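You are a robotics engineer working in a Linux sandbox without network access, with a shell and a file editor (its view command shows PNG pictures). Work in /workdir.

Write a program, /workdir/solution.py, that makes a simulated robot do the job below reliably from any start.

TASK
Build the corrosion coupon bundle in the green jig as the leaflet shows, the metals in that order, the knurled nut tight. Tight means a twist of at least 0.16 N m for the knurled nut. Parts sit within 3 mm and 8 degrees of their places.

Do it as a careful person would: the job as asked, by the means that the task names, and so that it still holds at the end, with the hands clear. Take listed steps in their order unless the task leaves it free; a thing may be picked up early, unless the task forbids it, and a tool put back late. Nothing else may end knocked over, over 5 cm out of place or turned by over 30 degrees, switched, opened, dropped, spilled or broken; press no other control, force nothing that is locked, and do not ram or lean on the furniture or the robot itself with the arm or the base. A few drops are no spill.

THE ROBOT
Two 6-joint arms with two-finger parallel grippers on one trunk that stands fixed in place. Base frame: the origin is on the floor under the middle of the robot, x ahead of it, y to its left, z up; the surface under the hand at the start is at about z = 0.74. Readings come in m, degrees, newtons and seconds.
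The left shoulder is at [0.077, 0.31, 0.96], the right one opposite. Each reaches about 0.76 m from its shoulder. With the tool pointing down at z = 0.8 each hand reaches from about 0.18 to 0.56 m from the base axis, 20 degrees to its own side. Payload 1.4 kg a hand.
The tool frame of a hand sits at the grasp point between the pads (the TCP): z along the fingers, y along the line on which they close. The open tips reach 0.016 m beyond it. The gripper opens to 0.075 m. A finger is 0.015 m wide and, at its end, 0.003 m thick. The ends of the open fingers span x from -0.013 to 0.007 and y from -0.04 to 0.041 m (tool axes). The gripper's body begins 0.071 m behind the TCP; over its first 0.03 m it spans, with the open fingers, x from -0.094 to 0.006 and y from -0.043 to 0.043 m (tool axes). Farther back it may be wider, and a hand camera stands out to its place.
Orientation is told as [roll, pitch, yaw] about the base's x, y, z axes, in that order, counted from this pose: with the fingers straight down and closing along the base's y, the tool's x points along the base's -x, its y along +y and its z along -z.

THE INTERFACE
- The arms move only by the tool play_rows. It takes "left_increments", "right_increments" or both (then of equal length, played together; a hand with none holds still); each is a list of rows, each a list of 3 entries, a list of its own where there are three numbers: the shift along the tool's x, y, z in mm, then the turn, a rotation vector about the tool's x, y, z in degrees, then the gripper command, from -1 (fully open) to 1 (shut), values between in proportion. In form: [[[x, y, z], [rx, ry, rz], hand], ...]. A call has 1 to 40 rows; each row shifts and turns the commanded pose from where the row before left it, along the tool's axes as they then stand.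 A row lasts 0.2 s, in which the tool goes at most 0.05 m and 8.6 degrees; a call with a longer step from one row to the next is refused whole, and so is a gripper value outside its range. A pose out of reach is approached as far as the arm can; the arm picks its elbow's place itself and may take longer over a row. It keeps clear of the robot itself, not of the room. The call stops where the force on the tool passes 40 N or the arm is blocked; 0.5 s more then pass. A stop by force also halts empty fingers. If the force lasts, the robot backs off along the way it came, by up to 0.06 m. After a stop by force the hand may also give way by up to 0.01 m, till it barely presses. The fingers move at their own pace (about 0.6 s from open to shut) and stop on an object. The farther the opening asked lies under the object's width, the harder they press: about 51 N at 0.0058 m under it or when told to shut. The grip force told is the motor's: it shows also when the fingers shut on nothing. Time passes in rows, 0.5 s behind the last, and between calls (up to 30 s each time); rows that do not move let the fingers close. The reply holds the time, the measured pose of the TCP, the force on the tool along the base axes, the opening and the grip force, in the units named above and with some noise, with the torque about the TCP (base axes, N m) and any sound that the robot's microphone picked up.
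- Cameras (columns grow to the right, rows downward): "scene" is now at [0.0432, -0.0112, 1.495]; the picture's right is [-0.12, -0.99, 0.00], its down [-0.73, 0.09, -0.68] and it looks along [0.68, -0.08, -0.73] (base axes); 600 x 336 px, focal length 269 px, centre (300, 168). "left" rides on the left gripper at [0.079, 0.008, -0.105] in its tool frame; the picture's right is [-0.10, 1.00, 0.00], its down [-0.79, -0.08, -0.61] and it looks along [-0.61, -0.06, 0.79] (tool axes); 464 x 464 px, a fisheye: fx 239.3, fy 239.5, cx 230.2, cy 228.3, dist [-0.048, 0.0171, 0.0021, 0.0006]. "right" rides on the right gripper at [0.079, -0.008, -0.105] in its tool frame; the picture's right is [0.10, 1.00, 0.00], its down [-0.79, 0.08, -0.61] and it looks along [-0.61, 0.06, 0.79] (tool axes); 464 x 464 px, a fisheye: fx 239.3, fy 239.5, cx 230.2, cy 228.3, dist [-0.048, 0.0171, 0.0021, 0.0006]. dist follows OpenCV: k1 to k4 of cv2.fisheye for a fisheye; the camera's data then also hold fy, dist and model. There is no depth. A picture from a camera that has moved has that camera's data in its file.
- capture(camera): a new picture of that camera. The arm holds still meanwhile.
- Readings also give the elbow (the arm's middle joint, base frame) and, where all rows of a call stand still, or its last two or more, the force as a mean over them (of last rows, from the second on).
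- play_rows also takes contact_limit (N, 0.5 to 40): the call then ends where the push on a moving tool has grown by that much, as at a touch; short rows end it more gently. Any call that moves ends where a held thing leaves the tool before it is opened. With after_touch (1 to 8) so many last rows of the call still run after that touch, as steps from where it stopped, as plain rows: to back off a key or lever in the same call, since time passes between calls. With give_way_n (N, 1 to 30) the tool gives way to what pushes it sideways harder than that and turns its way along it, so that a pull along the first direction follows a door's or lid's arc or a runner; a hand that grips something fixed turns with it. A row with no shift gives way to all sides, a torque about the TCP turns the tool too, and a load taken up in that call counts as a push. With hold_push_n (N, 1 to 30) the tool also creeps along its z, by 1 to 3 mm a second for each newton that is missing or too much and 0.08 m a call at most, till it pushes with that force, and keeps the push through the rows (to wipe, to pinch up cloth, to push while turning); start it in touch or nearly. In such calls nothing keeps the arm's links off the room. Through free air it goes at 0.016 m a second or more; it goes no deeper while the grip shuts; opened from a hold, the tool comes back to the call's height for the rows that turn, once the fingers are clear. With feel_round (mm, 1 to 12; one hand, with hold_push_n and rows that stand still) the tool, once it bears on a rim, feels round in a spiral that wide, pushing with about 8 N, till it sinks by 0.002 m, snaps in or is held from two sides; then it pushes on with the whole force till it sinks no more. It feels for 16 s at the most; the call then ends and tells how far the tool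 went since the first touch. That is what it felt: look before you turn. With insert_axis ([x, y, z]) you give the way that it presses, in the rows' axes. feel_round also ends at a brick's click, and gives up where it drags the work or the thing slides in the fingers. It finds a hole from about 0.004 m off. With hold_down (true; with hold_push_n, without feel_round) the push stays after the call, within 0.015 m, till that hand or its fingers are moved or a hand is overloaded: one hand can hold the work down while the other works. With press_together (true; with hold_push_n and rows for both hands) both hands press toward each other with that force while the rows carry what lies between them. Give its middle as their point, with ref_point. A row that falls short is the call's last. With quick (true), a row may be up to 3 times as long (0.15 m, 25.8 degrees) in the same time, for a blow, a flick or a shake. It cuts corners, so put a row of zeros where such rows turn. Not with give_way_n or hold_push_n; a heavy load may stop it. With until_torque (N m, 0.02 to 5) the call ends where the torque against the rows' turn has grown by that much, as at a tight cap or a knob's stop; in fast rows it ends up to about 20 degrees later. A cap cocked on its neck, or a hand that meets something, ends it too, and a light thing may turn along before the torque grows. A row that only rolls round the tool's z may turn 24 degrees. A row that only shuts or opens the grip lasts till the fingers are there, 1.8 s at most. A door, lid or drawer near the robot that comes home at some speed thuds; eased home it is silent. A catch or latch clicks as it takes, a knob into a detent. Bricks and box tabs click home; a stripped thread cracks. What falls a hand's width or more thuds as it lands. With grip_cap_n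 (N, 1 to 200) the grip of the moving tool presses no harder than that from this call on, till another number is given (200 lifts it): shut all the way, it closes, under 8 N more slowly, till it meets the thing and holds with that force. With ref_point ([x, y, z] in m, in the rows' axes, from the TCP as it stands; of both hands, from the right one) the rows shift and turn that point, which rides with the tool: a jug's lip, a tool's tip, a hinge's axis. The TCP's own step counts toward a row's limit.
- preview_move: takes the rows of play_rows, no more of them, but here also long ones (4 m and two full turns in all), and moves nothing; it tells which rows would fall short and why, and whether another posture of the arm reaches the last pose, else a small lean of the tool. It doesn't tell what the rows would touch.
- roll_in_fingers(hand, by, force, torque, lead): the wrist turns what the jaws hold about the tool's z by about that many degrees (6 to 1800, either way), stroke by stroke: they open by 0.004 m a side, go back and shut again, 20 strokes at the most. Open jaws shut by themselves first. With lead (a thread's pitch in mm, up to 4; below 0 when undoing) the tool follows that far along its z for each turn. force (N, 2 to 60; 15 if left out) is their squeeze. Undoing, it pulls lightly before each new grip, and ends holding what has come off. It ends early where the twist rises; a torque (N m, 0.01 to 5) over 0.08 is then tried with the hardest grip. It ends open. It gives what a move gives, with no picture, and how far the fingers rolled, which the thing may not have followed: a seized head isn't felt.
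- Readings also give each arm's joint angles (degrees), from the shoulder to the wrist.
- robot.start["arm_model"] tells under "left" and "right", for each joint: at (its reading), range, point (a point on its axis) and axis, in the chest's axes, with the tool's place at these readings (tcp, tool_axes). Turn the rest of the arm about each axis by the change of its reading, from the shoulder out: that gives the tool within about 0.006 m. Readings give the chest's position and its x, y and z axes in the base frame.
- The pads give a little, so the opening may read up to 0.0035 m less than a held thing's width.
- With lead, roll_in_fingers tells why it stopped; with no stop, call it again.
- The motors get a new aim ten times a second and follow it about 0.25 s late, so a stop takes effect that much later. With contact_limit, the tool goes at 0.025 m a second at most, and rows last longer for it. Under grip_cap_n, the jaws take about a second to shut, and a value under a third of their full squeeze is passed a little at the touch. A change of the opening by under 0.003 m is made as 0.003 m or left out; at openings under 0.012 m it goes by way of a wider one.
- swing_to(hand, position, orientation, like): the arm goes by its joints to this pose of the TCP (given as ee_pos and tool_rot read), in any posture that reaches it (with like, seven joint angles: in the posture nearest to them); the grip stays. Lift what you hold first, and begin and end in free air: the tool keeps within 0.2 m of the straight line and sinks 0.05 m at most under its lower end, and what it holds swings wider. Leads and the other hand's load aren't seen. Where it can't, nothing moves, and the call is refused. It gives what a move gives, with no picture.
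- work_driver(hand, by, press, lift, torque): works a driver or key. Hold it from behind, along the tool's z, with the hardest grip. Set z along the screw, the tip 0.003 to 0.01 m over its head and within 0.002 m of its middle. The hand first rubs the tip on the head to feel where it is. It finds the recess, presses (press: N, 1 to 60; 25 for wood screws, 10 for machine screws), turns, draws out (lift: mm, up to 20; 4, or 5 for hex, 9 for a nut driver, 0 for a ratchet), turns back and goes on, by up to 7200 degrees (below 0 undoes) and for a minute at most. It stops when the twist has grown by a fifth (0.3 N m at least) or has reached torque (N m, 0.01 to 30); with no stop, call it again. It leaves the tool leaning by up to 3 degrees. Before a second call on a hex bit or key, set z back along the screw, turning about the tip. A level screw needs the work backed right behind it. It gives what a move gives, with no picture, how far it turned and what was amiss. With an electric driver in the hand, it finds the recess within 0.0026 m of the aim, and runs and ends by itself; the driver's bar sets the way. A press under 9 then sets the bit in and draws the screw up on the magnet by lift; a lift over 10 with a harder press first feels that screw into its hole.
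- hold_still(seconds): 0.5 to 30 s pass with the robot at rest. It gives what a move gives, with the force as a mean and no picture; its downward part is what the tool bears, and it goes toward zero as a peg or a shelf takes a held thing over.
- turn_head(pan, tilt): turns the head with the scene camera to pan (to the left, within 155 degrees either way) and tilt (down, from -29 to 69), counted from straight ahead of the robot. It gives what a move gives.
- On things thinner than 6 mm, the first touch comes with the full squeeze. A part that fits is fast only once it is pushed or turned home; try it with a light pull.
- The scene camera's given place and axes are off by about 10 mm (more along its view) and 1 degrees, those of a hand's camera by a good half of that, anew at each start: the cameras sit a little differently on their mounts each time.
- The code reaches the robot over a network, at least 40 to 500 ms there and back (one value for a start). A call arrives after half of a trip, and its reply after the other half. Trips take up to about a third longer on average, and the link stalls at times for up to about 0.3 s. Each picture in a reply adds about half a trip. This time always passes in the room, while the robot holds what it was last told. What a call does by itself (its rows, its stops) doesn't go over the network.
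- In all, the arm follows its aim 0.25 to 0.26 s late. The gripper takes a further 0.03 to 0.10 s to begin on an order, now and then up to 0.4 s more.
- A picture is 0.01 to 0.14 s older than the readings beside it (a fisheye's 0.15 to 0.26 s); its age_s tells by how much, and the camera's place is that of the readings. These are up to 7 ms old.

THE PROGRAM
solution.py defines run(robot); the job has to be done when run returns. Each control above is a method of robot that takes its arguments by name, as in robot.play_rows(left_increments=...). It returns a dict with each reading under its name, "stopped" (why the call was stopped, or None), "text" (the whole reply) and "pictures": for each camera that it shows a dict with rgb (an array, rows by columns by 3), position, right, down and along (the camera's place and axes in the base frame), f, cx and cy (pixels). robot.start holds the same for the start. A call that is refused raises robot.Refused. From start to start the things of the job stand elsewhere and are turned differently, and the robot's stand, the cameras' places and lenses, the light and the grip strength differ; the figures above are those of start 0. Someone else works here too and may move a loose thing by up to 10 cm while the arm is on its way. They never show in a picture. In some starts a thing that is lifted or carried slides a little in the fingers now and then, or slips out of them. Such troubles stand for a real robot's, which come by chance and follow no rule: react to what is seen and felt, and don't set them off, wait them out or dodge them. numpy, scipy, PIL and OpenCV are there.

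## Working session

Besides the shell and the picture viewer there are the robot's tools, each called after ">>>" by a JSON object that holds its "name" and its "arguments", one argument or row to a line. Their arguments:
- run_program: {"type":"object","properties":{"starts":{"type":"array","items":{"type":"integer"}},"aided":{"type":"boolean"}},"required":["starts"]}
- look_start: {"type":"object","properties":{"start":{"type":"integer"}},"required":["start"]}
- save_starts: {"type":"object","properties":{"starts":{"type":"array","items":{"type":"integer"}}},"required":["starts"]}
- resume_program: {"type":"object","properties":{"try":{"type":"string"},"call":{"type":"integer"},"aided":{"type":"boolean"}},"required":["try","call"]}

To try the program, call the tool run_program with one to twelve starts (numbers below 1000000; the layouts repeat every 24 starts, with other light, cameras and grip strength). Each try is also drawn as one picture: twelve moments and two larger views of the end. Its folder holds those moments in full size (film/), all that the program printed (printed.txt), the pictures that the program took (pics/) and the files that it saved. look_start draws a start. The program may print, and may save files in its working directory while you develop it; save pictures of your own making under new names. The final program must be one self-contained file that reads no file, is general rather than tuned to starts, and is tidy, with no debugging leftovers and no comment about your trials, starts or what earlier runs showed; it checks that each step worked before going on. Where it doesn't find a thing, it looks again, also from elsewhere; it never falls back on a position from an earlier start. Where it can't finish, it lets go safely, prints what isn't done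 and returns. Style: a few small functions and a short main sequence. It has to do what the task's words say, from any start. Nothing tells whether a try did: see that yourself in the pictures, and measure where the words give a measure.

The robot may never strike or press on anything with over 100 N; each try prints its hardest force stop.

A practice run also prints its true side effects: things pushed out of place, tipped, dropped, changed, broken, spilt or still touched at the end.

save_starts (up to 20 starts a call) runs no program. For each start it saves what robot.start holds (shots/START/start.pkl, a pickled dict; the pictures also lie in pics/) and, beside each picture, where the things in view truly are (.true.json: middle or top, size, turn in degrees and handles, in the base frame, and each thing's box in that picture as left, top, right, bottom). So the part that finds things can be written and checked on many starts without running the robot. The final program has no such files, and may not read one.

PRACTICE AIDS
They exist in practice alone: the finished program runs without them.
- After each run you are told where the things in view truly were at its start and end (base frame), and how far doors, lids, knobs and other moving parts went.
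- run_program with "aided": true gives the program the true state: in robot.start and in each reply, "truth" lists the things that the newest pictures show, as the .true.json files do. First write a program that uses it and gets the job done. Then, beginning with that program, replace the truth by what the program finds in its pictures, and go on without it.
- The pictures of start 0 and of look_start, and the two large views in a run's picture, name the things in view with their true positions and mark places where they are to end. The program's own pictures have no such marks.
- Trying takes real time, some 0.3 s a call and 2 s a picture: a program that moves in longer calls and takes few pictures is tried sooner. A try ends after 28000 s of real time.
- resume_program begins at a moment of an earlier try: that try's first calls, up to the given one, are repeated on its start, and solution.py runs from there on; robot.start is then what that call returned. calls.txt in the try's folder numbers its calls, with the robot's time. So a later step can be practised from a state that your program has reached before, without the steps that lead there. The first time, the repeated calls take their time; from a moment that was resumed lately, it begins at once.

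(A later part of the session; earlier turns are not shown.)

```bash
cd /workdir && cat src/p6_nut.py src/dev.py build.py nonut.py drops.py dc.py de.py lib.py
```

```text
# ---------------------------------------------------------------- the nut

TWIST = 0.26


class Stroke:
    """A clockwise turn of a hand about the rod, after a run-up. It learns how the joints lag along its way."""
    KNOTS = [2, 6, 10, 14, 18]

    def __init__(self, arms, nut):
        self.nut = nut
        for self.lean in np.arange(12, 31, 3) * DEG:
            ways = [(arm, [yaw for yaw in arm.bearing(0 * UP) + np.arange(-65, 66, 5) * DEG if arm.reaches(self.hand(yaw, 0.01))])
                    for arm in arms]
            self.arm, yaws = max(ways, key=lambda way: len(way[1]))
            if len(yaws) > 22:
                break
        if len(yaws) < 10:
            raise Trouble("no arm can turn the nut")
        self.yaws = np.linspace(yaws[-1], yaws[0], 19)
        self.lags, self.passes, self.idle_twists, self.at = np.zeros((5, 6)), np.zeros(5), [], 2
        note("stroke", self.arm.side, np.degrees([self.lean, yaws[-1], yaws[0]]))  #DEV

    def hand(self, yaw, rise):
        return grasp(self.nut, UP * (THREAD_START - self.lean / (12 * DEG) * MM + rise), yaw, self.lean)

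    def joints(self, rise):
        """The joints along the stroke, and the commands for them on the way there and on the way back."""
        joints = [self.arm.home]
        for yaw in self.yaws[::-1]:
            joints.append(self.arm.solve(self.hand(yaw, rise), joints[-1], MARGIN / 2)[0])
        joints = np.array(joints[:0:-1])
        slack = np.clip(np.gradient(joints, axis=0) / (0.3 * DEG), -1, 1) * FRICTION
        lags = np.transpose([np.interp(range(19), self.KNOTS, lag) for lag in self.lags.T])
        return joints, joints + slack - lags, joints - slack

    def go(self, knot, rise, learn=True, **options):
        """Go on to a knot, or back to the first; False if the robot broke the move off."""
        joints, forth, _ = self.joints(rise)
        aims = forth[self.at + 1:self.KNOTS[knot] + 1] if knot else [*self.joints(rise + 3 * MM)[2][self.at:0:-1], *forth[:3]]
        done = self.arm.play(list(aims), 0.02, **options)
        self.at = np.abs(joints - self.arm.q).sum(1).argmin()
        if done and learn:
            self.passes[knot] += 1
            self.lags[knot] += (self.arm.q - joints[self.KNOTS[knot]]) / min(self.passes[knot], 3)
        self.error = (self.arm.T - self.hand(self.yaws[self.KNOTS[knot]], rise))[:3, 3]
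        note("knot", knot, done, self.error / MM, "twist", self.twist(), "push", self.arm.push, "width", round(self.arm.width / MM, 1))  #DEV
        return done

    def twist(self):
        return self.arm.reply[self.arm.side + "_moment"][2]

    def rehearse(self):
        """Run through the stroke in free air, to learn its lags and the twist that the joints' friction feigns."""
        self.arm.opening = self.nut.span + 0.024
        self.arm.move(self.hand(self.yaws[2], 0.03))
        self.arm.look()
        for rise in (0.014, 0.007):
            for knot in range(5):
                self.go(knot, rise)
                self.idle_twists.append(self.twist())
                if knot % 2 == 0:
                    self.arm.look()

    def take_hold(self):
        """Go back and grip the nut; returns the rise at which the hand then bears down on it a little."""
        for _ in range(4):
            if self.go(0, 0) and np.abs(self.error).max() < 2 * MM:
                break
        self.arm.set_opening(0)
        if not self.arm.grips(self.nut):
            raise Trouble("the nut is not on the rod")
        return min(self.error[2], 0) - 1.5 * MM

    def tighten(self, rise):
        """Turn on in small steps till the twist is reached; returns the highest twist."""
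        forth, idle, most = self.joints(rise)[1], np.mean(self.idle_twists[:2] + self.idle_twists[5:7]), 0.0
        for k in np.arange(2.4, 7.3, 0.4):
            self.arm.play([np.array([np.interp(k, range(19), aim) for aim in forth.T])], rest=3)
            most, self.at = max(most, self.twist() - idle), int(k)
            note("tighten", round(k, 1), round(self.twist() - idle, 2), round(idle, 2), round(self.arm.width / MM, 1), self.arm.push)  #DEV
            if most > TWIST or not self.arm.grips(self.nut):
                break
        return most


def screw_down(arms, kit):
    """Turn the nut down stroke by stroke and tighten it."""
    nut = kit.built[-1]
    stroke = Stroke(arms, nut)
    arm = use(stroke.arm, arms)
    stroke.rehearse()
    seated, tries = False, 0
    for _ in range(60):
        rise, twist = stroke.take_hold(), 0.0
        if seated:
            twist = stroke.tighten(rise)
            seated = twist > 0.1
            tries += seated
        else:
            seated = not stroke.go(4, rise, False, until_torque=0.1)
        arm.set_opening(nut.span + 0.018)
        if twist > TWIST - 0.02 * (tries - 1) or tries == 4:
            break
    arm.shift(UP * 0.03, 0.01, rest=2)
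    view = arm.look()
    P, share = nut.fit([view], upright(UP * NUT_SEAT), (1, 1, 1, 5, 5, 1))
    note("NUT", twist, P[:3, 3] / MM, share, truth_of(arm, P))  #DEV
    P, share = kit.built[-2].fit([view], upright(kit.built[-2].P[2, 3] * UP), (1, 1, 1, 5, 5, 50))  #DEV
    note("TOP", P[:3, 3] / MM, yaw_of(P) / DEG, share)  #DEV
    if twist < 0.2:
        raise Trouble("the nut did not come tight")


# ---------------------------------------------------------------- the job

def prepare(robot, arms, kit):
    """Find the kit, calibrate the hands and take stock; returns the parts in the leaflet's order."""
    for arm in arms:
        arm.go_home()
    find_kit(robot, arms, kit)
    for arm in arms:
        for reach in (0.26, 0.3, 0.22):
            arm.move(arm.over_table(reach, 0.32, 0.13, 20, 0), 0.13)
            if arm.calibrate():
                break
        else:
            raise Trouble(f"the {arm.side} camera does not show the fingers")
    coupons = name_coupons(list(survey(arms, kit, LOOKOUTS)))
    rod, ends = Rod(ROD_STAND), [Plate(peg, np.pi / 2, "end plate") for peg in END_PLATE_PEGS]
    kit.loose += [rod, *ends, *coupons.values()]
    return [rod, ends[0], Spacer, *(part for metal in ORDER for part in (coupons[metal], Spacer)), ends[1], Nut]


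def clear_hands(arms, kit):
    """Put down what is still held and take both arms away."""
    for arm in arms:
        try:
            if arm.held:
                put_down(use(arm, arms), kit)
            arm.set_opening(max(arm.opening, min(arm.width + 0.012, WIDE)))
            arm.go_home()
        except Trouble as trouble:
            print("Hands not clear:", trouble)


def run(robot):
    kit = Kit()
    arms = [Arm(robot, side, kit) for side in ("left", "right")]
    try:
        steps = prepare(robot, arms, kit)
        for wanted in steps:
            checkpoint(arms, kit, steps, wanted)  #DEV
            fit_part(arms, kit, wanted)
        checkpoint(arms, kit, steps, None)  #DEV
        if not DEV_NUT: raise Trouble("dev stop")  #DEV
        screw_down(arms, kit)
        print("The bundle is built and the nut is tight.")
    except Trouble as trouble:
        note("TROUBLE", trouble)  #DEV
        print(f"Not done: {trouble}. Built in so far: {', '.join(part.name for part in kit.built) or 'nothing'}.")
    clear_hands(arms, kit)


import pickle, os, sys, time, traceback
np.set_printoptions(precision=1, suppress=True, linewidth=200)
LOG, KEPT, NOTES = [], [], []
DEV_NUT = True


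def truth_of(arm, P):
    things = LOG[-1][2].get("truth") or []
    if not things: return ""
    jig = JIG_TRUE
    for t in things:
        if t["name"] == "tie rod" and not JIG_TRUE and t["centre"][2] < 0.792: JIG_TRUE.extend([0.505, round((t["centre"][1] + 0.125) / 0.05) * 0.05, 0.74])
    if not JIG_TRUE: return ""
    t = min(things, key=lambda t: np.linalg.norm(np.array(t["centre"]) - jig - apply(P, UP * t["size"][2] / 2)))
    return "true-est %s %s tilt %s" % (t["name"][:5], (np.array(t["centre"]) - jig - apply(P, UP * t["size"][2] / 2)) / MM, t.get("tilt"))
JIG_TRUE = []


def note(*a):
    NOTES.append(f"[{len(LOG) - 1}] " + " ".join(str(x) for x in a))
    if os.environ.get("ECHO"):
        print(NOTES[-1])


def keep(arm, view, outline=None):
    n = len(LOG) - 1
    if arm is None:
        if KEPT: KEPT[-1]["outlines"].append(view.pixels(outline[:, 0]))
        return
    if not KEPT or KEPT[-1]["n"] != n:
        KEPT.append(dict(n=n, side=arm.side, q=arm.q.copy(), width=arm.width, mount=arm.mount.copy(), outlines=[], frame=arm.chain.frame))
    KEPT[-1].update(T=view.T.copy(), free=np.packbits(view.free))
    if outline is not None:
        KEPT[-1]["outlines"].append(view.pixels(outline[:, 0]))


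class Recorder:
    def __init__(s, robot):
        s.robot, s.start, s.Refused = robot, robot.start, robot.Refused
        LOG.append(("start", {}, robot.start))

    def __getattr__(s, name):
        def call(**k):
            r = getattr(s.robot, name)(**k)
            LOG.append((name, k, r))
            return r
        return call


def dump():
    pickle.dump((LOG, KEPT), open("log.pkl", "wb"))
    open("notes.txt", "w").write("\n".join(NOTES) + "\n")


def recorded(f):
    def run(robot):
        t = time.time()
        try:
            f(Recorder(robot))
        except Exception:
            note(traceback.format_exc())
            print(traceback.format_exc()[-900:])
        finally:
            dump()
            print("calls", len(LOG), "real s", round(time.time() - t), "cpu", round(time.process_time()))
    return run


def freeze(o, seen):
    if isinstance(o, (Arm, Chain, Errors, Kit, Part)):
        if id(o) not in seen:
            seen[id(o)] = None
            seen[id(o)] = (type(o).__name__, {k: freeze(v, seen) for k, v in o.__dict__.items() if k not in ("robot", "reply")})
        return {"__ref": id(o)}
    if isinstance(o, type): return {"__type": o.__name__}
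    if isinstance(o, list): return [freeze(x, seen) for x in o]
    return o


def checkpoint(*state):
    seen = {}
    root = freeze(list(state), seen)
    pickle.dump((root, seen), open(f"cp_{len(LOG) - 1}.pkl", "wb"))
    note("CHECKPOINT", round([l for l in LOG if "t" in l[2]][-1][2]["t"]))
    open("notes.txt", "w").write("\n".join(NOTES) + "\n")


def restore(path, robot):
    root, seen = pickle.load(open(path, "rb"))
    objs = {k: object.__new__(globals()[v[0]]) for k, v in seen.items()}
    def thaw(o):
        if isinstance(o, dict) and "__ref" in o: return objs[o["__ref"]]
        if isinstance(o, dict) and "__type" in o: return globals()[o["__type"]]
        if isinstance(o, list): return [thaw(x) for x in o]
        return o
    for k, v in seen.items():
        objs[k].__dict__.update({n: thaw(x) for n, x in v[1].items()})
        if isinstance(objs[k], Arm): objs[k].robot = robot
    return thaw(root)
import sys,glob,re
# build.py final | build.py dev [extra.py]
parts=''.join(open(f).read() for f in sorted(glob.glob('/workdir/src/p*.py')))
if sys.argv[1]=='final':
    parts=''.join(l for l in parts.splitlines(True) if '#DEV' not in l)
else:
    parts+=open('/workdir/src/dev.py').read()+''.join(open(f).read() for f in sys.argv[2:])+'\nrun = recorded(run)\n'
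open('/workdir/solution.py','w').write(parts)
compile(parts,'solution.py','exec'); print(len(parts.splitlines()),'lines')
DEV_NUT = False


def run(robot):
    kit = Kit()
    arms = [Arm(robot, side, kit) for side in ("left", "right")]
    steps = prepare(robot, arms, kit)
    rnd = np.random.default_rng(int(abs(robot.start["left_ee_pos"][0]) * 1e4))
    for v in survey(arms, kit, MORE_LOOKOUTS[:2]): pass
    note("REF")
    parts = list(kit.loose)
    rnd.shuffle(parts)
    parts = [p for p in parts if isinstance(p, Rod)] + [p for p in parts if not isinstance(p, Rod)][:11]
    for part in parts:
        try:
            plan = plan_to_jig(arms, kit, part)
            if plan[0] == np.inf: plan = plan_to_middle(arms, kit, part)
            if plan[0] > 45: continue
            cost, arm, lean, yaw, *end = plan
            pick_up(use(arm, arms), kit, part, yaw, lean)
            T = grasp(part, mouth(part) + UP * 0.022, end[0], lean) if end else grasp(part, free_middle(arm, kit) + UP * 0.03, 0.0, lean)
            full = arm.rows(arm.way_to(T, CRUISE + max(0, part.tips - 0.02)), 0.035)
            k = int(rnd.integers(3, max(4, len(full) - 2)))
            full = full[:k + 2]
            rows = [r if i < k else [r[0], r[1], -1.0] for i, (_, r) in enumerate(full)]
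            arm.read(robot.play_rows(**{arm.side + "_increments": rows}))
            arm.held, arm.opening = None, WIDE
            arm.aim = arm.q.copy() if arm.reply["stopped"] else full[-1][0]
            where = arm.T
            note("DROPPED", part.name, arm.T[:3, 3] / MM, part.P[:3, 3] / MM)
            for a in (arm, *[o for o in arms if o is not arm]):
                for lookout in LOOKOUTS + MORE_LOOKOUTS[:2]:
                    T = a.over_table(*lookout)
                    if np.linalg.norm((T - where)[:2, 3]) < 0.24:
                        use(a, arms).move(T)
                        a.look()
                        note("VIEW", a.side, lookout)
        except (Trouble, robot.Refused) as t:
            note("TROUBLE", t)
            for a in arms:
                a.held = None
                a.set_opening(WIDE)
            kit.loose = [p for p in kit.loose if p is not part]
    clear_hands(arms, kit)
from lib import *
import copy
cases=pickle.load(open('dropset.pkl','rb'))
_L={}
def data(s):
    if s not in _L:
        _L.clear(); log,kept=load(19,s); _L[s]=(log,{k['n']:k for k in kept})
    return _L[s]
def pairs(c,fresh=True):
    log,K=data(c['s'])
    olds=list(c['refs'])+([n for d in cases if d['s']==c['s'] and d['n']<c['n'] for n in d['views']] if fresh else [])
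    out=[]
    for n in c['views']:
        same=[m for m in olds if K[m]['side']==K[n]['side'] and np.abs(K[m]['q']-K[n]['q']).max()<4*DEG]
        if same: out.append((kept_view(log,K[n]),kept_view(log,K[same[-1]])))
    return out
def changes(view,old):
    uv=old.pixels(view.on_level(np.indices(view.free.shape)[::-1].transpose(1,2,0),0.01))
    now,then=(cv2.GaussianBlur(np.log(rgb+20),(0,0),0.8) for rgb in (view.rgb,old.sample(uv)))
    known=cv2.erode(view.free*old.shows(uv),np.ones((5,5)))>0
    then+=np.median((now-then)[known],0)
    k=np.ones((3,3))
    excess=np.maximum(now-cv2.dilate(then,k),cv2.erode(then,k)-now).max(2)
    return excess*known
from dc import *
import sys,time
def make(c):
    n=c['name']; return (Rod if 'rod' in n else Spacer if n=='spacer' else Nut if 'nut' in n else Plate)(c['where']*MM,0,n)
def one(i):
    c=cases[i]; ps=pairs(c); part=make(c); t=time.time()
    f=stray_pose(ps,Kit(),part)
    return i,f[:12],time.time()-t
if __name__=='__main__':
    from multiprocessing import Pool
    cv2.setNumThreads(1)
    idx=[i for i,c in enumerate(cases) if any(k in c['name'] for k in sys.argv[1].split(','))]
    with Pool(2) as p: R=p.map(one,idx,4)
    ims=[]
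    for i,f,t in R:
        c=cases[i]; part=make(c)
        if not f: print(i,c['s'],c['name'],'NONE'); continue
        sc,share,n,P=f[0]; mid=apply(P,UP*part.height/2)
        other=[g for g in f if np.linalg.norm(apply(g[3],UP*part.height/2)-mid)>0.012][:1]
        tr=c['true']
        print(i,c['s'],c['name'][:6],'sc %.3f sh %.2f n%d'%(sc,share,n),mid/MM,'tilt %.0f'%np.degrees(np.arccos(P[2,2])),'| next',['%.3f %.2f'%g[:2] for g in other],'| err',None if tr is None else ((np.array(tr['centre'])-c['jig']-mid)/MM,tr['tilt']),'%.0fs'%t)
        v=min([v for v,_ in pairs(c) if v.shows(v.pixels(mid))],key=lambda v:np.linalg.norm(v.T[:3,3]-mid))
        u=v.pixels(mid); h=60 if 'rod' in c['name'] else 40 if part.span>0.03 else 24
        ims.append(cv2.resize(render(v,[v.pixels(placed(P,part.outline(apply(inv(P),v.T[:3,3])))[::2,0])],(u[0]-h,u[1]-h,u[0]+h,u[1]+h),80/h,str(i)),(160,160)))
    sheet(ims,8); pickle.dump(R,open('/tmp/R_%s.pkl'%sys.argv[1][:3],'wb'))
import glob,pickle
exec(compile(''.join(open(f).read() for f in sorted(glob.glob('/workdir/src/p*.py')))+open('/workdir/src/dev.py').read(),'solution.py','exec'))
def load(run,start="*"):
    return pickle.load(open(glob.glob(f'/workdir/runs/{run:03d}_start{start}/log.pkl')[0],'rb'))
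def kept_view(log,k):
    v=View(log[k['n']][2]['pictures'][k['side']]); v.bare=v.free.copy(); v.T=k['T']; v.free=np.unpackbits(k['free']).reshape(v.free.shape); return v
def render(v,outlines=(),box=(0,0,464,464),sc=1,text='',mask=False,gamma=1):
    im=(255*(v.rgb[...,::-1]/255)**gamma).astype(np.uint8).copy()
    if mask: im[v.free==0]=im[v.free==0]//2+np.array([60,0,0],np.uint8)
    M=np.array([[sc,0,-box[0]*sc],[0,sc,-box[1]*sc]],float)
    im=cv2.warpAffine(im,M,(int((box[2]-box[0])*sc),int((box[3]-box[1])*sc)),flags=cv2.INTER_CUBIC)
    for i,o in enumerate(outlines):
        for p in o:
            if np.abs(p).max()<3000: cv2.circle(im,tuple(int(x) for x in (p-box[:2])*sc*16),int(10+2*sc),[(0,0,255),(0,255,255),(255,0,255),(255,255,0)][i%4],-1,cv2.LINE_AA,4)
    cv2.putText(im,text,(4,14),0,0.5,(0,255,255),1)
    return im
def sheet(ims,cols,out='/workdir/v/a.png'):
    ims=list(ims)
    while len(ims)%cols: ims.append(ims[0]*0)
    cv2.imwrite(out,np.vstack([np.hstack(ims[i:i+cols]) for i in range(0,len(ims),cols)]))
```

```bash
cd /workdir && python build.py dev
```

```text
1509 lines
```

>>> {"name": "run_program", "arguments": {
  "starts": [0,4,13,19],
  "aided": true
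}}

```text
start 0: the program ran to its end; ended at 1212 s after 570 calls; force stops 0; side effects: none; picture: runs/020_start0/film.png
truly, at the start (base frame, m): tie rod middle [0.511, -0.175, 0.79], turned -90.0 degrees; end plate middle [0.511, -0.235, 0.766], turned 0.0 degrees; copper coupon middle [0.511, 0.185, 0.766], turned 0.0 degrees; spacer middle [0.444, -0.38, 0.744], turned -129.0 degrees; lead coupon middle [0.511, 0.069, 0.766], turned 0.0 degrees; spacer middle [0.42, -0.276, 0.744], turned -74.0 degrees; brass coupon middle [0.511, 0.301, 0.766], turned 0.0 degrees; iron coupon middle [0.511, 0.127, 0.766], turned 0.0 degrees; spacer middle [0.409, -0.002, 0.744], turned -167.0 degrees; aluminium coupon middle [0.511, 0.243, 0.766], turned 0.0 degrees; end plate middle [0.511, -0.293, 0.766], turned 0.0 degrees; knurled nut middle [0.591, -0.136, 0.746], turned -152.0 degrees
truly, at the end (base frame, m): tie rod middle [0.505, -0.05, 0.795], turned -94.0 degrees; end plate middle [0.505, -0.05, 0.762], turned -88.0 degrees; copper coupon middle [0.505, -0.05, 0.773], turned 91.0 degrees; lead coupon middle [0.505, -0.05, 0.784], turned 90.0 degrees; brass coupon middle [0.505, -0.05, 0.795], turned 91.0 degrees; iron coupon middle [0.505, -0.05, 0.806], turned 91.0 degrees; aluminium coupon middle [0.505, -0.05, 0.817], turned 91.0 degrees; end plate middle [0.505, -0.05, 0.828], turned 90.0 degrees; knurled nut middle [0.505, -0.05, 0.837], turned -126.0 degrees
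The bundle is built and the nut is tight.
calls 571 real s 2599 cpu 97

start 4: the program ran to its end; ended at 1023 s after 517 calls; force stops 0; side effects: none; picture: runs/020_start4/film.png
truly, at the start (base frame, m): tie rod middle [0.511, -0.075, 0.79], turned -90.0 degrees; end plate middle [0.511, -0.135, 0.766], turned 0.0 degrees; copper coupon middle [0.511, 0.285, 0.766], turned 0.0 degrees; spacer middle [0.428, 0.1, 0.744], turned -83.0 degrees; lead coupon middle [0.511, 0.169, 0.766], turned 0.0 degrees; spacer middle [0.413, -0.262, 0.744], turned 125.0 degrees; brass coupon middle [0.511, 0.401, 0.766], turned 0.0 degrees; iron coupon middle [0.511, 0.227, 0.766], turned 0.0 degrees; spacer middle [0.425, 0.329, 0.744], turned -1.0 degrees; aluminium coupon middle [0.511, 0.343, 0.766], turned 0.0 degrees; end plate middle [0.511, -0.193, 0.766], turned 0.0 degrees; knurled nut middle [0.572, -0.011, 0.746], turned -122.0 degrees
truly, at the end (base frame, m): end plate middle [0.505, 0.05, 0.762], turned -91.0 degrees; copper coupon middle [0.505, 0.049, 0.773], turned 90.0 degrees; lead coupon middle [0.505, 0.05, 0.784], turned 90.0 degrees; brass coupon middle [0.505, 0.05, 0.795], turned -89.0 degrees; iron coupon middle [0.505, 0.05, 0.806], turned 91.0 degrees; aluminium coupon middle [0.505, 0.05, 0.817], turned -89.0 degrees; end plate middle [0.506, 0.05, 0.828], turned -92.0 degrees; knurled nut middle [0.505, 0.05, 0.837], turned -149.0 degrees
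The bundle is built and the nut is tight.
calls 518 real s 2235 cpu 95

start 13: the program ran to its end; ended at 576 s after 291 calls; force stops 0; side effects: none; picture: runs/020_start13/film.png
truly, at the start (base frame, m): tie rod middle [0.511, -0.225, 0.79], turned -90.0 degrees; end plate middle [0.511, -0.285, 0.766], turned 0.0 degrees; copper coupon middle [0.511, 0.135, 0.766], turned 0.0 degrees; lead coupon middle [0.511, 0.019, 0.766], turned 0.0 degrees; spacer middle [0.444, -0.156, 0.744], turned 104.0 degrees; brass coupon middle [0.511, 0.251, 0.766], turned 0.0 degrees; spacer middle [0.316, 0.19, 0.744], turned -173.0 degrees; iron coupon middle [0.511, 0.077, 0.766], turned 0.0 degrees; spacer middle [0.421, 0.267, 0.744], turned 157.0 degrees; aluminium coupon middle [0.511, 0.193, 0.766], turned 0.0 degrees; end plate middle [0.511, -0.343, 0.766], turned 0.0 degrees; knurled nut middle [0.779, -0.332, 0.746], turned -2.0 degrees
truly, at the end (base frame, m): tie rod middle [0.505, -0.1, 0.795], turned -90.0 degrees; end plate middle [0.505, -0.1, 0.762], turned -90.0 degrees; copper coupon middle [0.505, -0.1, 0.773], turned 90.0 degrees; lead coupon middle [0.505, -0.1, 0.784], turned -90.0 degrees; spacer middle [0.452, -0.153, 0.744], turned 105.0 degrees; brass coupon middle [0.432, 0.072, 0.742], turned 87.0 degrees; iron coupon middle [0.511, 0.077, 0.766], turned 0.0 degrees; spacer middle [0.421, 0.267, 0.744], turned 157.0 degrees; aluminium coupon middle [0.511, 0.193, 0.766], turned 0.0 degrees; spacer middle [0.59, 0.286, 0.744], turned 84.0 degrees; end plate middle [0.511, -0.343, 0.766], turned 0.0 degrees; knurled nut middle [0.779, -0.332, 0.746], turned -2.0 degrees
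Not done: no brass coupon was found. Built in so far: tie rod, end plate, spacer, copper coupon, spacer, lead coupon, spacer.
calls 292 real s 628 cpu 71

start 19: the program ran to its end; ended at 322 s after 163 calls; force stops 0; side effects: none; picture: runs/020_start19/film.png
truly, at the start (base frame, m): tie rod middle [0.511, -0.275, 0.79], turned -90.0 degrees; end plate middle [0.511, -0.335, 0.766], turned 0.0 degrees; copper coupon middle [0.511, 0.085, 0.766], turned 0.0 degrees; lead coupon middle [0.511, -0.031, 0.766], turned 0.0 degrees; spacer middle [0.469, -0.082, 0.744], turned 55.0 degrees; brass coupon middle [0.511, 0.201, 0.766], turned 0.0 degrees; iron coupon middle [0.511, 0.027, 0.766], turned 0.0 degrees; spacer middle [0.406, -0.103, 0.744], turned 44.0 degrees; aluminium coupon middle [0.511, 0.143, 0.766], turned 0.0 degrees; spacer middle [0.373, 0.22, 0.744], turned -78.0 degrees; end plate middle [0.511, -0.393, 0.766], turned 0.0 degrees; knurled nut middle [0.631, -0.273, 0.746], turned 42.0 degrees
truly, at the end (base frame, m): tie rod middle [0.505, -0.15, 0.795], turned -90.0 degrees; end plate middle [0.505, -0.15, 0.762], turned 89.0 degrees; copper coupon middle [0.351, 0.009, 0.742], turned 91.0 degrees; lead coupon middle [0.511, -0.031, 0.766], turned 0.0 degrees; brass coupon middle [0.511, 0.201, 0.766], turned 0.0 degrees; iron coupon middle [0.511, 0.027, 0.766], turned 0.0 degrees; aluminium coupon middle [0.511, 0.143, 0.766], turned 0.0 degrees; spacer middle [0.373, 0.22, 0.744], turned -78.0 degrees; end plate middle [0.511, -0.393, 0.766], turned 0.0 degrees; knurled nut middle [0.631, -0.273, 0.746], turned 42.0 degrees
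Not done: no copper coupon was found. Built in so far: tie rod, end plate, spacer.
calls 164 real s 323 cpu 40
```

```bash
cd /workdir && grep -n -E "stroke|tighten|NUT|TOP" runs/020_start0/notes.txt | cut -c1-200 | head -60; grep -c "knot 4" runs/020_start0/notes.txt;  grep -E "knot" runs/020_start0/notes.txt | cut -c1-150
```

```text
604:[454] stroke right [ 18.   88.6 -31.4]
666:[559] tighten 2.4 0.07 0.04 23.8 0.7
667:[560] tighten 2.8 0.16 0.04 23.8 0.2
668:[561] tighten 3.2 0.21 0.04 23.8 0.3
669:[562] tighten 3.6 0.2 0.04 23.8 1.7
670:[563] tighten 4.0 0.25 0.04 23.8 0.8
671:[564] tighten 4.4 0.28 0.04 23.8 -0.2
674:[567] NUT 0.2825 [ 0.2 -0.5 90. ] 0.8939393939393939 true-est knurl [-0.2  0.5  0.5] tilt 0
676:[567] TOP [ 0.3  0.5 86. ] 0.3305629152166311 0.7128712871287128
23
[457] knot 0 True [-1.6 -1.9 -6.1] twist 0.02 push 0.1 width 50.4
[459] knot 1 True [-1.8 -2.9 -5.6] twist 0.04 push 0.5 width 50.4
[460] knot 2 True [-0.4 -1.8 -3.4] twist 0.07 push 0.2 width 50.4
[462] knot 3 True [ 0.4 -0.7 -1.4] twist 0.03 push -0.2 width 50.4
[463] knot 4 True [ 1.1 -0.7 -1.9] twist 0.03 push -1.4 width 50.4
[465] knot 0 True [-2.7 -0.3  0.7] twist 0.08 push 0.6 width 50.4
[467] knot 1 True [-0.6  0.6 -0. ] twist 0.01 push 0.4 width 50.4
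[468] knot 2 True [0.5 0.8 0.6] twist 0.01 push -0.8 width 50.4
[470] knot 3 True [-0.1 -0.9 -1.2] twist 0.05 push 0.9 width 50.4
[471] knot 4 True [-0.4 -0.4 -0.8] twist 0.06 push -1.0 width 50.4
[473] knot 0 True [ 0.1 -0.9  0.4] twist 0.05 push -0.6 width 50.4
[475] knot 4 True [ 0.1 -0.5  1.9] twist 0.05 push 1.8 width 23.2
[477] knot 0 True [-0.1 -0.6  1. ] twist 0.01 push 0.4 width 44.2
[479] knot 4 True [-0.3 -0.8  2.1] twist 0.07 push 2.3 width 24.8
[481] knot 0 True [0.9 0.1 0.2] twist 0.07 push 0.4 width 43.7
[483] knot 4 True [ 1.  -1.3  1.8] twist 0.05 push 1.2 width 24.3
[485] knot 0 True [ 0.5  0.4 -0.5] twist 0.03 push -0.5 width 44.2
[487] knot 4 True [ 0.6 -0.4  1.3] twist 0.08 push -0.4 width 23.2
[489] knot 0 True [-1.   0.5  0.8] twist 0.03 push -0.9 width 44.2
[491] knot 4 True [ 0.6 -0.1  1.7] twist 0.08 push 0.6 width 24.8
[493] knot 0 True [0.5 0.9 1.1] twist 0.02 push 0.1 width 43.7
[495] knot 4 True [ 0.8 -0.5  1.7] twist 0.08 push -1.0 width 24.4
[497] knot 0 True [-0.2 -0.2  0.4] twist 0.01 push 0.5 width 44.4
[499] knot 4 True [ 0.  -0.2  1.5] twist 0.05 push 0.0 width 23.2
[501] knot 0 True [-0.2 -0.1  0.1] twist 0.04 push -1.0 width 44.2
[503] knot 4 True [-0.  -0.1  2.6] twist 0.06 push -0.1 width 24.8
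[505] knot 0 True [-0.5 -0.4  0.9] twist 0.02 push 0.5 width 43.7
[507] knot 4 True [ 0.4 -0.2  1.7] twist 0.07 push 3.0 width 24.3
[509] knot 0 True [-0.2  0.   0.3] twist 0.01 push -0.1 width 44.2
[511] knot 4 True [ 0.7 -0.7  2.2] twist 0.03 push 0.1 width 23.2
[513] knot 0 True [0.1 0.5 1.2] twist 0.03 push 0.9 width 44.2
[515] knot 4 True [-0.  -0.9  2.2] twist 0.06 push 0.0 width 24.6
[517] knot 0 True [ 0.2 -0.2  0.4] twist 0.02 push 0.3 width 43.7
[519] knot 4 True [-0.1 -0.3  1.6] twist 0.06 push 0.0 width 24.6
[521] knot 0 True [-0.1  0.7  0.2] twist 0.06 push 1.0 width 43.7
[523] knot 4 True [-0.2 -0.6  1.6] twist 0.05 push -0.1 width 23.2
[525] knot 0 True [-0.4  0.   0.7] twist 0.02 push -0.7 width 44.2
[527] knot 4 True [ 0.5 -0.6  2.3] twist 0.09 push 0.3 width 24.6
[529] knot 0 True [0.8 0.5 0. ] twist 0.03 push -0.5 width 43.7
[531] knot 4 True [ 0.2 -1.2  1.4] twist 0.05 push -0.8 width 24.4
[533] knot 0 True [1.3 1.1 1.1] twist 0.03 push 0.7 width 44.4
[535] knot 4 True [ 0.4 -0.4  2.1] twist 0.05 push -0.2 width 23.2
[537] knot 0 True [-0.4  0.9  1. ] twist 0.02 push 0.0 width 44.2
[539] knot 4 True [ 0.2 -0.4  2.1] twist 0.04 push 0.6 width 24.8
[541] knot 0 True [-0.6 -0.8  0.5] twist 0.03 push 0.0 width 43.7
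[543] knot 4 True [ 0.6 -0.7  3.1] twist 0.06 push 0.4 width 24.3
[545] knot 0 True [-0.1 -0.1  0.2] twist -0.01 push -0.5 width 44.2
[547] knot 4 True [0.5 0.4 2.3] twist 0.04 push -0.3 width 23.2
[549] knot 0 True [0.4 1.2 1. ] twist 0.02 push -0.3 width 44.2
[551] knot 4 True [0.4 0.1 2.7] twist 0.05 push -3.9 width 24.6
[553] knot 0 True [-0.6  0.   0.1] twist 0.06 push -0.4 width 43.7
[555] knot 4 False [ 0.4 -3.4  2. ] twist -0.04 push -0.5 width 24.4
[557] knot 0 True [ 0.4  0.7 -0.4] twist 0.01 push 1.0 width 44.4
```

```bash
cd /workdir && grep -n -E "stroke|tighten|NUT|TOP|knot" runs/020_start4/notes.txt | cut -c1-150; tail -12 runs/020_start13/notes.txt | cut -c1-200; grep -E "LOST|GONE|BLOCK|FERRY|BROKEN" runs/020_start*/notes.txt | cut -c1-200
```

```text
521:[403] stroke left [ 12.  35. -95.]
523:[407] knot 0 True [-3.6 -0.1 -3.6] twist 0.03 push 0.0 width 49.9
525:[409] knot 1 True [-3.7  0.5 -4.4] twist 0.01 push -0.1 width 49.9
526:[410] knot 2 True [-1.2 -0.9 -0.6] twist 0.03 push 1.1 width 49.9
528:[412] knot 3 True [-0.6 -0.8 -0.2] twist 0.03 push -0.7 width 49.9
529:[413] knot 4 True [-0.  -0.8 -0.7] twist 0.04 push 0.0 width 49.9
531:[415] knot 0 True [ 0.2 -1.5  0.8] twist 0.05 push -0.1 width 49.9
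533:[417] knot 1 True [-0.4 -0.9  0.7] twist 0.04 push 0.8 width 49.9
534:[418] knot 2 True [-4.2  1.6 -3.8] twist 0.09 push -0.1 width 49.9
536:[420] knot 3 True [-0.6 -1.   0.8] twist 0.02 push 0.5 width 49.9
537:[421] knot 4 True [-0.8 -0.8  0.9] twist 0.01 push -1.5 width 49.9
539:[423] knot 0 True [-0.6 -0.5  1.3] twist 0.05 push -1.9 width 49.9
540:[425] knot 4 True [-0.3 -0.4  1. ] twist 0.04 push 4.1 width 24.6
541:[427] knot 0 True [-0.7  0.3  0. ] twist 0.05 push -1.4 width 43.5
542:[429] knot 4 True [-0.1 -0.4  0.6] twist 0.06 push 0.1 width 23.7
543:[431] knot 0 True [ 0.  -0.3 -0. ] twist 0.02 push -0.9 width 43.7
544:[433] knot 4 True [-0.4 -0.7  0.8] twist 0.05 push 5.1 width 24.6
545:[435] knot 0 True [-0.8  0.5  0.4] twist 0.03 push -0.2 width 43.7
546:[437] knot 4 True [-1.  -0.8  1.3] twist 0.07 push -0.1 width 23.2
547:[439] knot 0 True [ 0.2 -0.3 -0.3] twist 0.04 push -0.5 width 44.4
548:[441] knot 4 True [-1.4 -2.6  3.6] twist 0.06 push 4.5 width 24.8
549:[443] knot 0 True [0.4 0.  0.6] twist 0.04 push -1.4 width 43.7
550:[445] knot 4 True [-1.  -0.9  1.9] twist 0.08 push 0.6 width 23.2
551:[447] knot 0 True [ 1.3 -1.5  2.9] twist 0.06 push 0.3 width 44.2
552:[448] knot 0 True [-0.8 -0.2 -0.3] twist 0.04 push 0.1 width 44.2
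553:[450] knot 4 True [-0.  -0.6  1.1] twist 0.06 push 1.6 width 24.8
554:[452] knot 0 True [0.4 0.2 0.3] twist 0.03 push 1.0 width 43.7
555:[454] knot 4 True [-0.1 -0.8  0.9] twist 0.04 push -0.7 width 23.2
556:[456] knot 0 True [ 0.  -0.3 -0. ] twist 0.02 push 0.8 width 44.4
557:[458] knot 4 True [-1.  -1.1  1.4] twist 0.04 push -0.4 width 24.8
558:[460] knot 0 True [ 0.1 -0.4  0.2] twist 0.03 push 0.2 width 43.7
559:[462] knot 4 True [ 0.3 -0.9  1.9] twist 0.06 push 0.1 width 23.2
560:[464] knot 0 True [-0.6 -1.2  0.8] twist 0.04 push 0.6 width 44.4
561:[466] knot 4 True [ 0.4 -1.2  2. ] twist 0.05 push -0.2 width 24.6
562:[468] knot 0 True [ 0.1 -1.4  1.3] twist 0.04 push -0.5 width 43.7
563:[470] knot 4 True [-0.6 -0.7  3.2] twist 0.06 push 5.1 width 23.2
564:[472] knot 0 True [0.1 0.1 0.6] twist 0.02 push 0.3 width 44.2
565:[474] knot 4 True [-0.7 -1.1  2. ] twist 0.08 push 3.1 width 24.8
566:[476] knot 0 True [ 0.1 -0.1  0.3] twist 0.05 push 0.9 width 43.7
567:[478] knot 4 True [ 0.1 -1.9  1.9] twist 0.08 push -3.6 width 23.2
568:[480] knot 0 True [-0.2 -1.   0.8] twist 0.03 push -0.1 width 44.4
569:[482] knot 4 True [-0.9 -0.8  2.2] twist 0.03 push -0.4 width 24.8
570:[484] knot 0 True [-0.2 -0.4  0.6] twist -0.02 push -2.1 width 43.7
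571:[486] knot 4 True [ 0.9 -1.2  3. ] twist 0.05 push 1.5 width 23.0
572:[488] knot 0 True [-1.2  0.1  0.4] twist 0.05 push 0.3 width 44.2
573:[490] knot 4 True [ 0.6 -1.3  2.3] twist 0.05 push 2.8 width 24.6
574:[492] knot 0 True [ 0.7 -1.2  1.7] twist 0.04 push 0.0 width 43.7
575:[494] knot 4 True [-0.4 -2.1  3.7] twist 0.05 push 0.3 width 23.0
576:[496] knot 0 True [-0.1 -0.7  0.2] twist 0.03 push -0.3 width 44.2
578:[498] knot 4 False [-0.5 -0.8  3.5] twist 0.05 push -0.2 width 24.6
579:[500] knot 0 True [ 1.2  3.  -2.9] twist 0.07 push 0.2 width 43.7
580:[501] knot 0 True [ 1.2  1.8 -2.4] twist 0.01 push -0.4 width 43.7
581:[502] knot 0 True [ 0.5  1.7 -1.4] twist 0.03 push -1.6 width 43.7
582:[504] tighten 2.4 0.05 0.03 23.2 2.5
583:[505] tighten 2.8 0.1 0.03 23.2 0.9
584:[506] tighten 3.2 0.15 0.03 23.2 1.7
585:[507] tighten 3.6 0.17 0.03 23.2 1.0
586:[508] tighten 4.0 0.18 0.03 23.2 0.2
587:[509] tighten 4.4 0.22 0.03 23.2 2.0
588:[510] tighten 4.8 0.25 0.03 23.2 0.7
589:[511] tighten 5.2 0.28 0.03 23.2 0.0
592:[514] NUT 0.27749999999999997 [ 0.4  0.1 90.1] 0.8787878787878788 true-est knurl [-0.4 -0.1  0.4] tilt 0
594:[514] TOP [ 0.5 -0.1 85.9] 0.23581775274035036 0.41228070175438597
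[280] locate 0 0.87 [ 0.7 -0.8  0.2 -2.5 -3.9  2.2] [2.8 3.2 3.7] [0.7 0.2 0.3]
[280] fit knurled nut 0.38 [-0.3 -1.2 -0.1  0.   0.   0. ]
[282] fit knurled nut 0.35 [ 1.4 -1.4  0.1  0.   0.   0. ]
[282] fit knurled nut 0.83 [ 0.9  0.2  0.1 -0.   0.   0. ]
[282] stock knurled nut [ 282.7 -239.1    0.1]
[284] locate 0 0.85 [ 0.5 -0.4 -0.3 -0.2 -0.   0.8] [2.5 2.9 3.1] [0.3 0.2 0.2]
[284] fit spacer 0.94 [0.1 0.6 0.1 0.  0.  0. ]
[284] fit knurled nut 0.39 [ 1.9 -0.6  0.2  0.   0.  -0. ]
[286] fit knurled nut 0.5 [ 1.6 -0.8  0.1  0.  -0.   0. ]
[286] fit knurled nut 0.85 [ 1.1 -0.8  0.  -0.   0.  -0. ]
[288] locate 0 0.97 [ 0.9  0.7 -0.1  5.2  9.1  1.9] [3.7 3.7 4. ] [1.3 1.5 2.1]
[288] TROUBLE no brass coupon was found
runs/020_start0/notes.txt:[209] BLOCKED [ 3.8 -1.8 -0.3]
runs/020_start0/notes.txt:[217] BLOCKED [ 4.6 -2.  -0.5]
runs/020_start0/notes.txt:[280] FERRY spacer [170.6 209.1  -0. ] left 36 [ 36. -15.]
runs/020_start0/notes.txt:[342] BLOCKED [ 3.9 -1.6 -0.6]
runs/020_start0/notes.txt:[349] BLOCKED [ 3.1 -1.5 -0.6]
runs/020_start0/notes.txt:[357] BROKEN OFF stopped in row 5 (left hand): the force on the tool changed by as much as was asked; the commanded pose now lies on the row's line, as far along as the tool 
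runs/020_start0/notes.txt:[360] FERRY spacer [126.5  -7.8  -0. ] right 37 [36. 30.]
runs/020_start0/notes.txt:[555] BROKEN OFF stopped in row 9 (right hand): the torque grew by the amount asked; the commanded pose is now the measured one [ -3.   -1.3 110.4] [29.5 53.6 55.6 55.  92.2 
runs/020_start13/notes.txt:[100] FERRY copper coupon [  6. 235.  24.] left 12 [  6. -90.]
runs/020_start13/notes.txt:[221] FERRY brass coupon [  6. 351.  24.] left 13 [  6. -90.]
runs/020_start13/notes.txt:[242] GONE brass coupon [-142.7  103.8   -0.2] 0.21052631578947367
runs/020_start19/notes.txt:[95] FERRY copper coupon [  6. 235.  24.] left 11 [  6. -90.]
runs/020_start19/notes.txt:[114] GONE copper coupon [-164.2  152.2    0. ] 0.40350877192982454
runs/020_start4/notes.txt:[314] FERRY spacer [145.  -98.9   0. ] right 43 [42. 15.]
runs/020_start4/notes.txt:[498] BROKEN OFF stopped in row 16 (left hand): the torque grew by the amount asked; the commanded pose is now the measured one [ -0.2   2.2 112.1] [ 30.9  59.3  43.2  70.3  
```

```bash
cd /workdir && cat show.py && sed -n '/FERRY/,/GONE/p' runs/020_start19/notes.txt | cut -c1-170 | grep -v "^.*fit " ; python show.py 020_19 104:116 3 1 0,0,464,464 2>&1 | tail -2
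```

```text
from lib import *
import sys
# show.py run first:last [cols scale box]
log,kept=load(*[int(x) for x in sys.argv[1].split('_')])
sel=sys.argv[2]
if ':' in sel:
    a,b=[int(x) for x in sel.split(':')]; ks=[k for k in kept if a<=k['n']<=b]
else: ks=[k for k in kept if k['n'] in [int(x) for x in sel.split(',')]]
cols=int(sys.argv[3]) if len(sys.argv)>3 else 4
sc=float(sys.argv[4]) if len(sys.argv)>4 else 1
box=[int(x) for x in sys.argv[5].split(',')] if len(sys.argv)>5 else (0,0,464,340)
raw=os.environ.get('RAW')
sheet([render(kept_view(log,k),[] if raw else k['outlines'],box,sc,str(k['n'])+k['side'][0],mask=bool(os.environ.get('MASK')),gamma=float(os.environ.get('G',1))) for k in ks],cols)
[95] FERRY copper coupon [  6. 235.  24.] left 11 [  6. -90.]
[98] locate 0 0.87 [-1.3 -1.7 -0.2  7.4 -9.8 -3.9] [5.7 6.4 6.8] [0.3 0.1 0.1]
[100] locate 0 0.85 [ 1.4  1.5  0.1 -1.8 -3.8  2.6] [2.1 2.2 2.2] [0.1 0.1 0.1]
[100] hover [ 1.   1.8 -0.5  0.4 -1.6  4.2]
[102] locate 0 0.75 [ 0.4  0.4  0.1 -1.6  5.1  0.4] [1.2 1.2 1.2] [0.1 0.1 0.1]
[102] hover [ 0.2  0.6 -0.5 -3.9  3.5 -6.7]
[104] gripped 49.7 0.8 [  5.8 239.3  20.3] [  5.7 233.9  23.2] 6
[105] locate 0 0.83 [-0.3 -0.2  0.  -4.3 -4.  -0.5] [1.3 1.3 1.4] [0.1 0.1 0.1]
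[105] hold 0.74 [ 1.6 -0.  11.8] true-est coppe [0.4 0.5 0.9] tilt 0
[108] locate 0 0.98 [ -8.6  -6.7   6.8  -1.2 -12.8  -0.1] [5.3 5.3 5. ] [1.4 2.6 2.3]
[111] PLAN copper coupon [-164.2  152.2    0. ] right 11 [6.  0.5 0. ]
[114] locate 0 0.86 [ -0.3  -2.8  -1.4  -7.9 -13.6   3.3] [4.4 4.3 4.2] [0.8 1.3 1.9]
[114] GONE copper coupon [-164.2  152.2    0. ] 0.40350877192982454
```

```bash
cd /workdir && python show.py 020_19 105,108,114 3 1 0,0,464,464 && cp v/a.png v/b.png && python show.py 020_0 440:452 3 1 0,0,464,400
```

```text
(no output)
```

View /workdir/v/b.png

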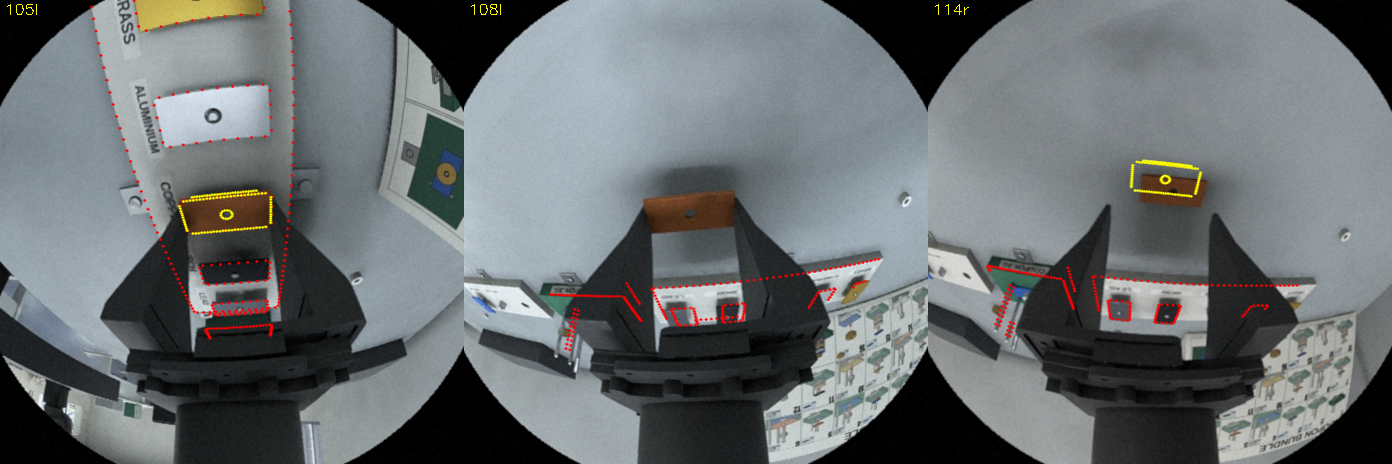

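```bash
cd /workdir && grep -n "PLAN" runs/020_start0/notes.txt | cut -c1-120; RAW=1 python show.py 020_0 305:318 3 1.3 60,20,400,300
```

```text
44:[30] PLAN tie rod [   6. -125.    3.] right 16 [15. 15. 15.]
74:[53] PLAN end plate [   6. -185.   24.] right 27 [18. 90.  0.]
102:[74] PLAN spacer [ -60.5 -329.7    0. ] right 18 [ 18. -15.  30.]
131:[96] PLAN copper coupon [  6. 235.  24.] left 39 [ 30. -90.   0.]
159:[118] PLAN spacer [ -84.8 -226.5   -0. ] right 18 [18.  0. 30.]
191:[143] PLAN lead coupon [  6. 119.  24.] left 38 [ 30. -90.   0.]
219:[165] PLAN spacer [-95.4  47.2   0. ] right 19 [18. 45. 30.]
256:[189] PLAN brass coupon [  6. 351.  24.] left 40 [ 30. -90.   0.]
317:[231] PLAN spacer [  94.4 -408.4   -0. ] right 24 [ 24. -15.  30.]
348:[256] PLAN iron coupon [  6. 177.  24.] left 39 [ 30. -90.   0.]
392:[298] PLAN spacer [-133.4   51.6    0. ] right 18 [18. 45. 30.]
424:[320] PLAN aluminium coupon [  6. 293.  24.] left 40 [ 30. -90.   0.]
499:[379] PLAN spacer [-129.    55.3   -0. ] right 18 [18. 45. 30.]
540:[406] PLAN end plate [   6. -243.   24.] right 27 [ 18. -90.   0.]
571:[430] PLAN knurled nut [ 85.9 -85.5   0.1] right 21 [21. 15. 30.]
```

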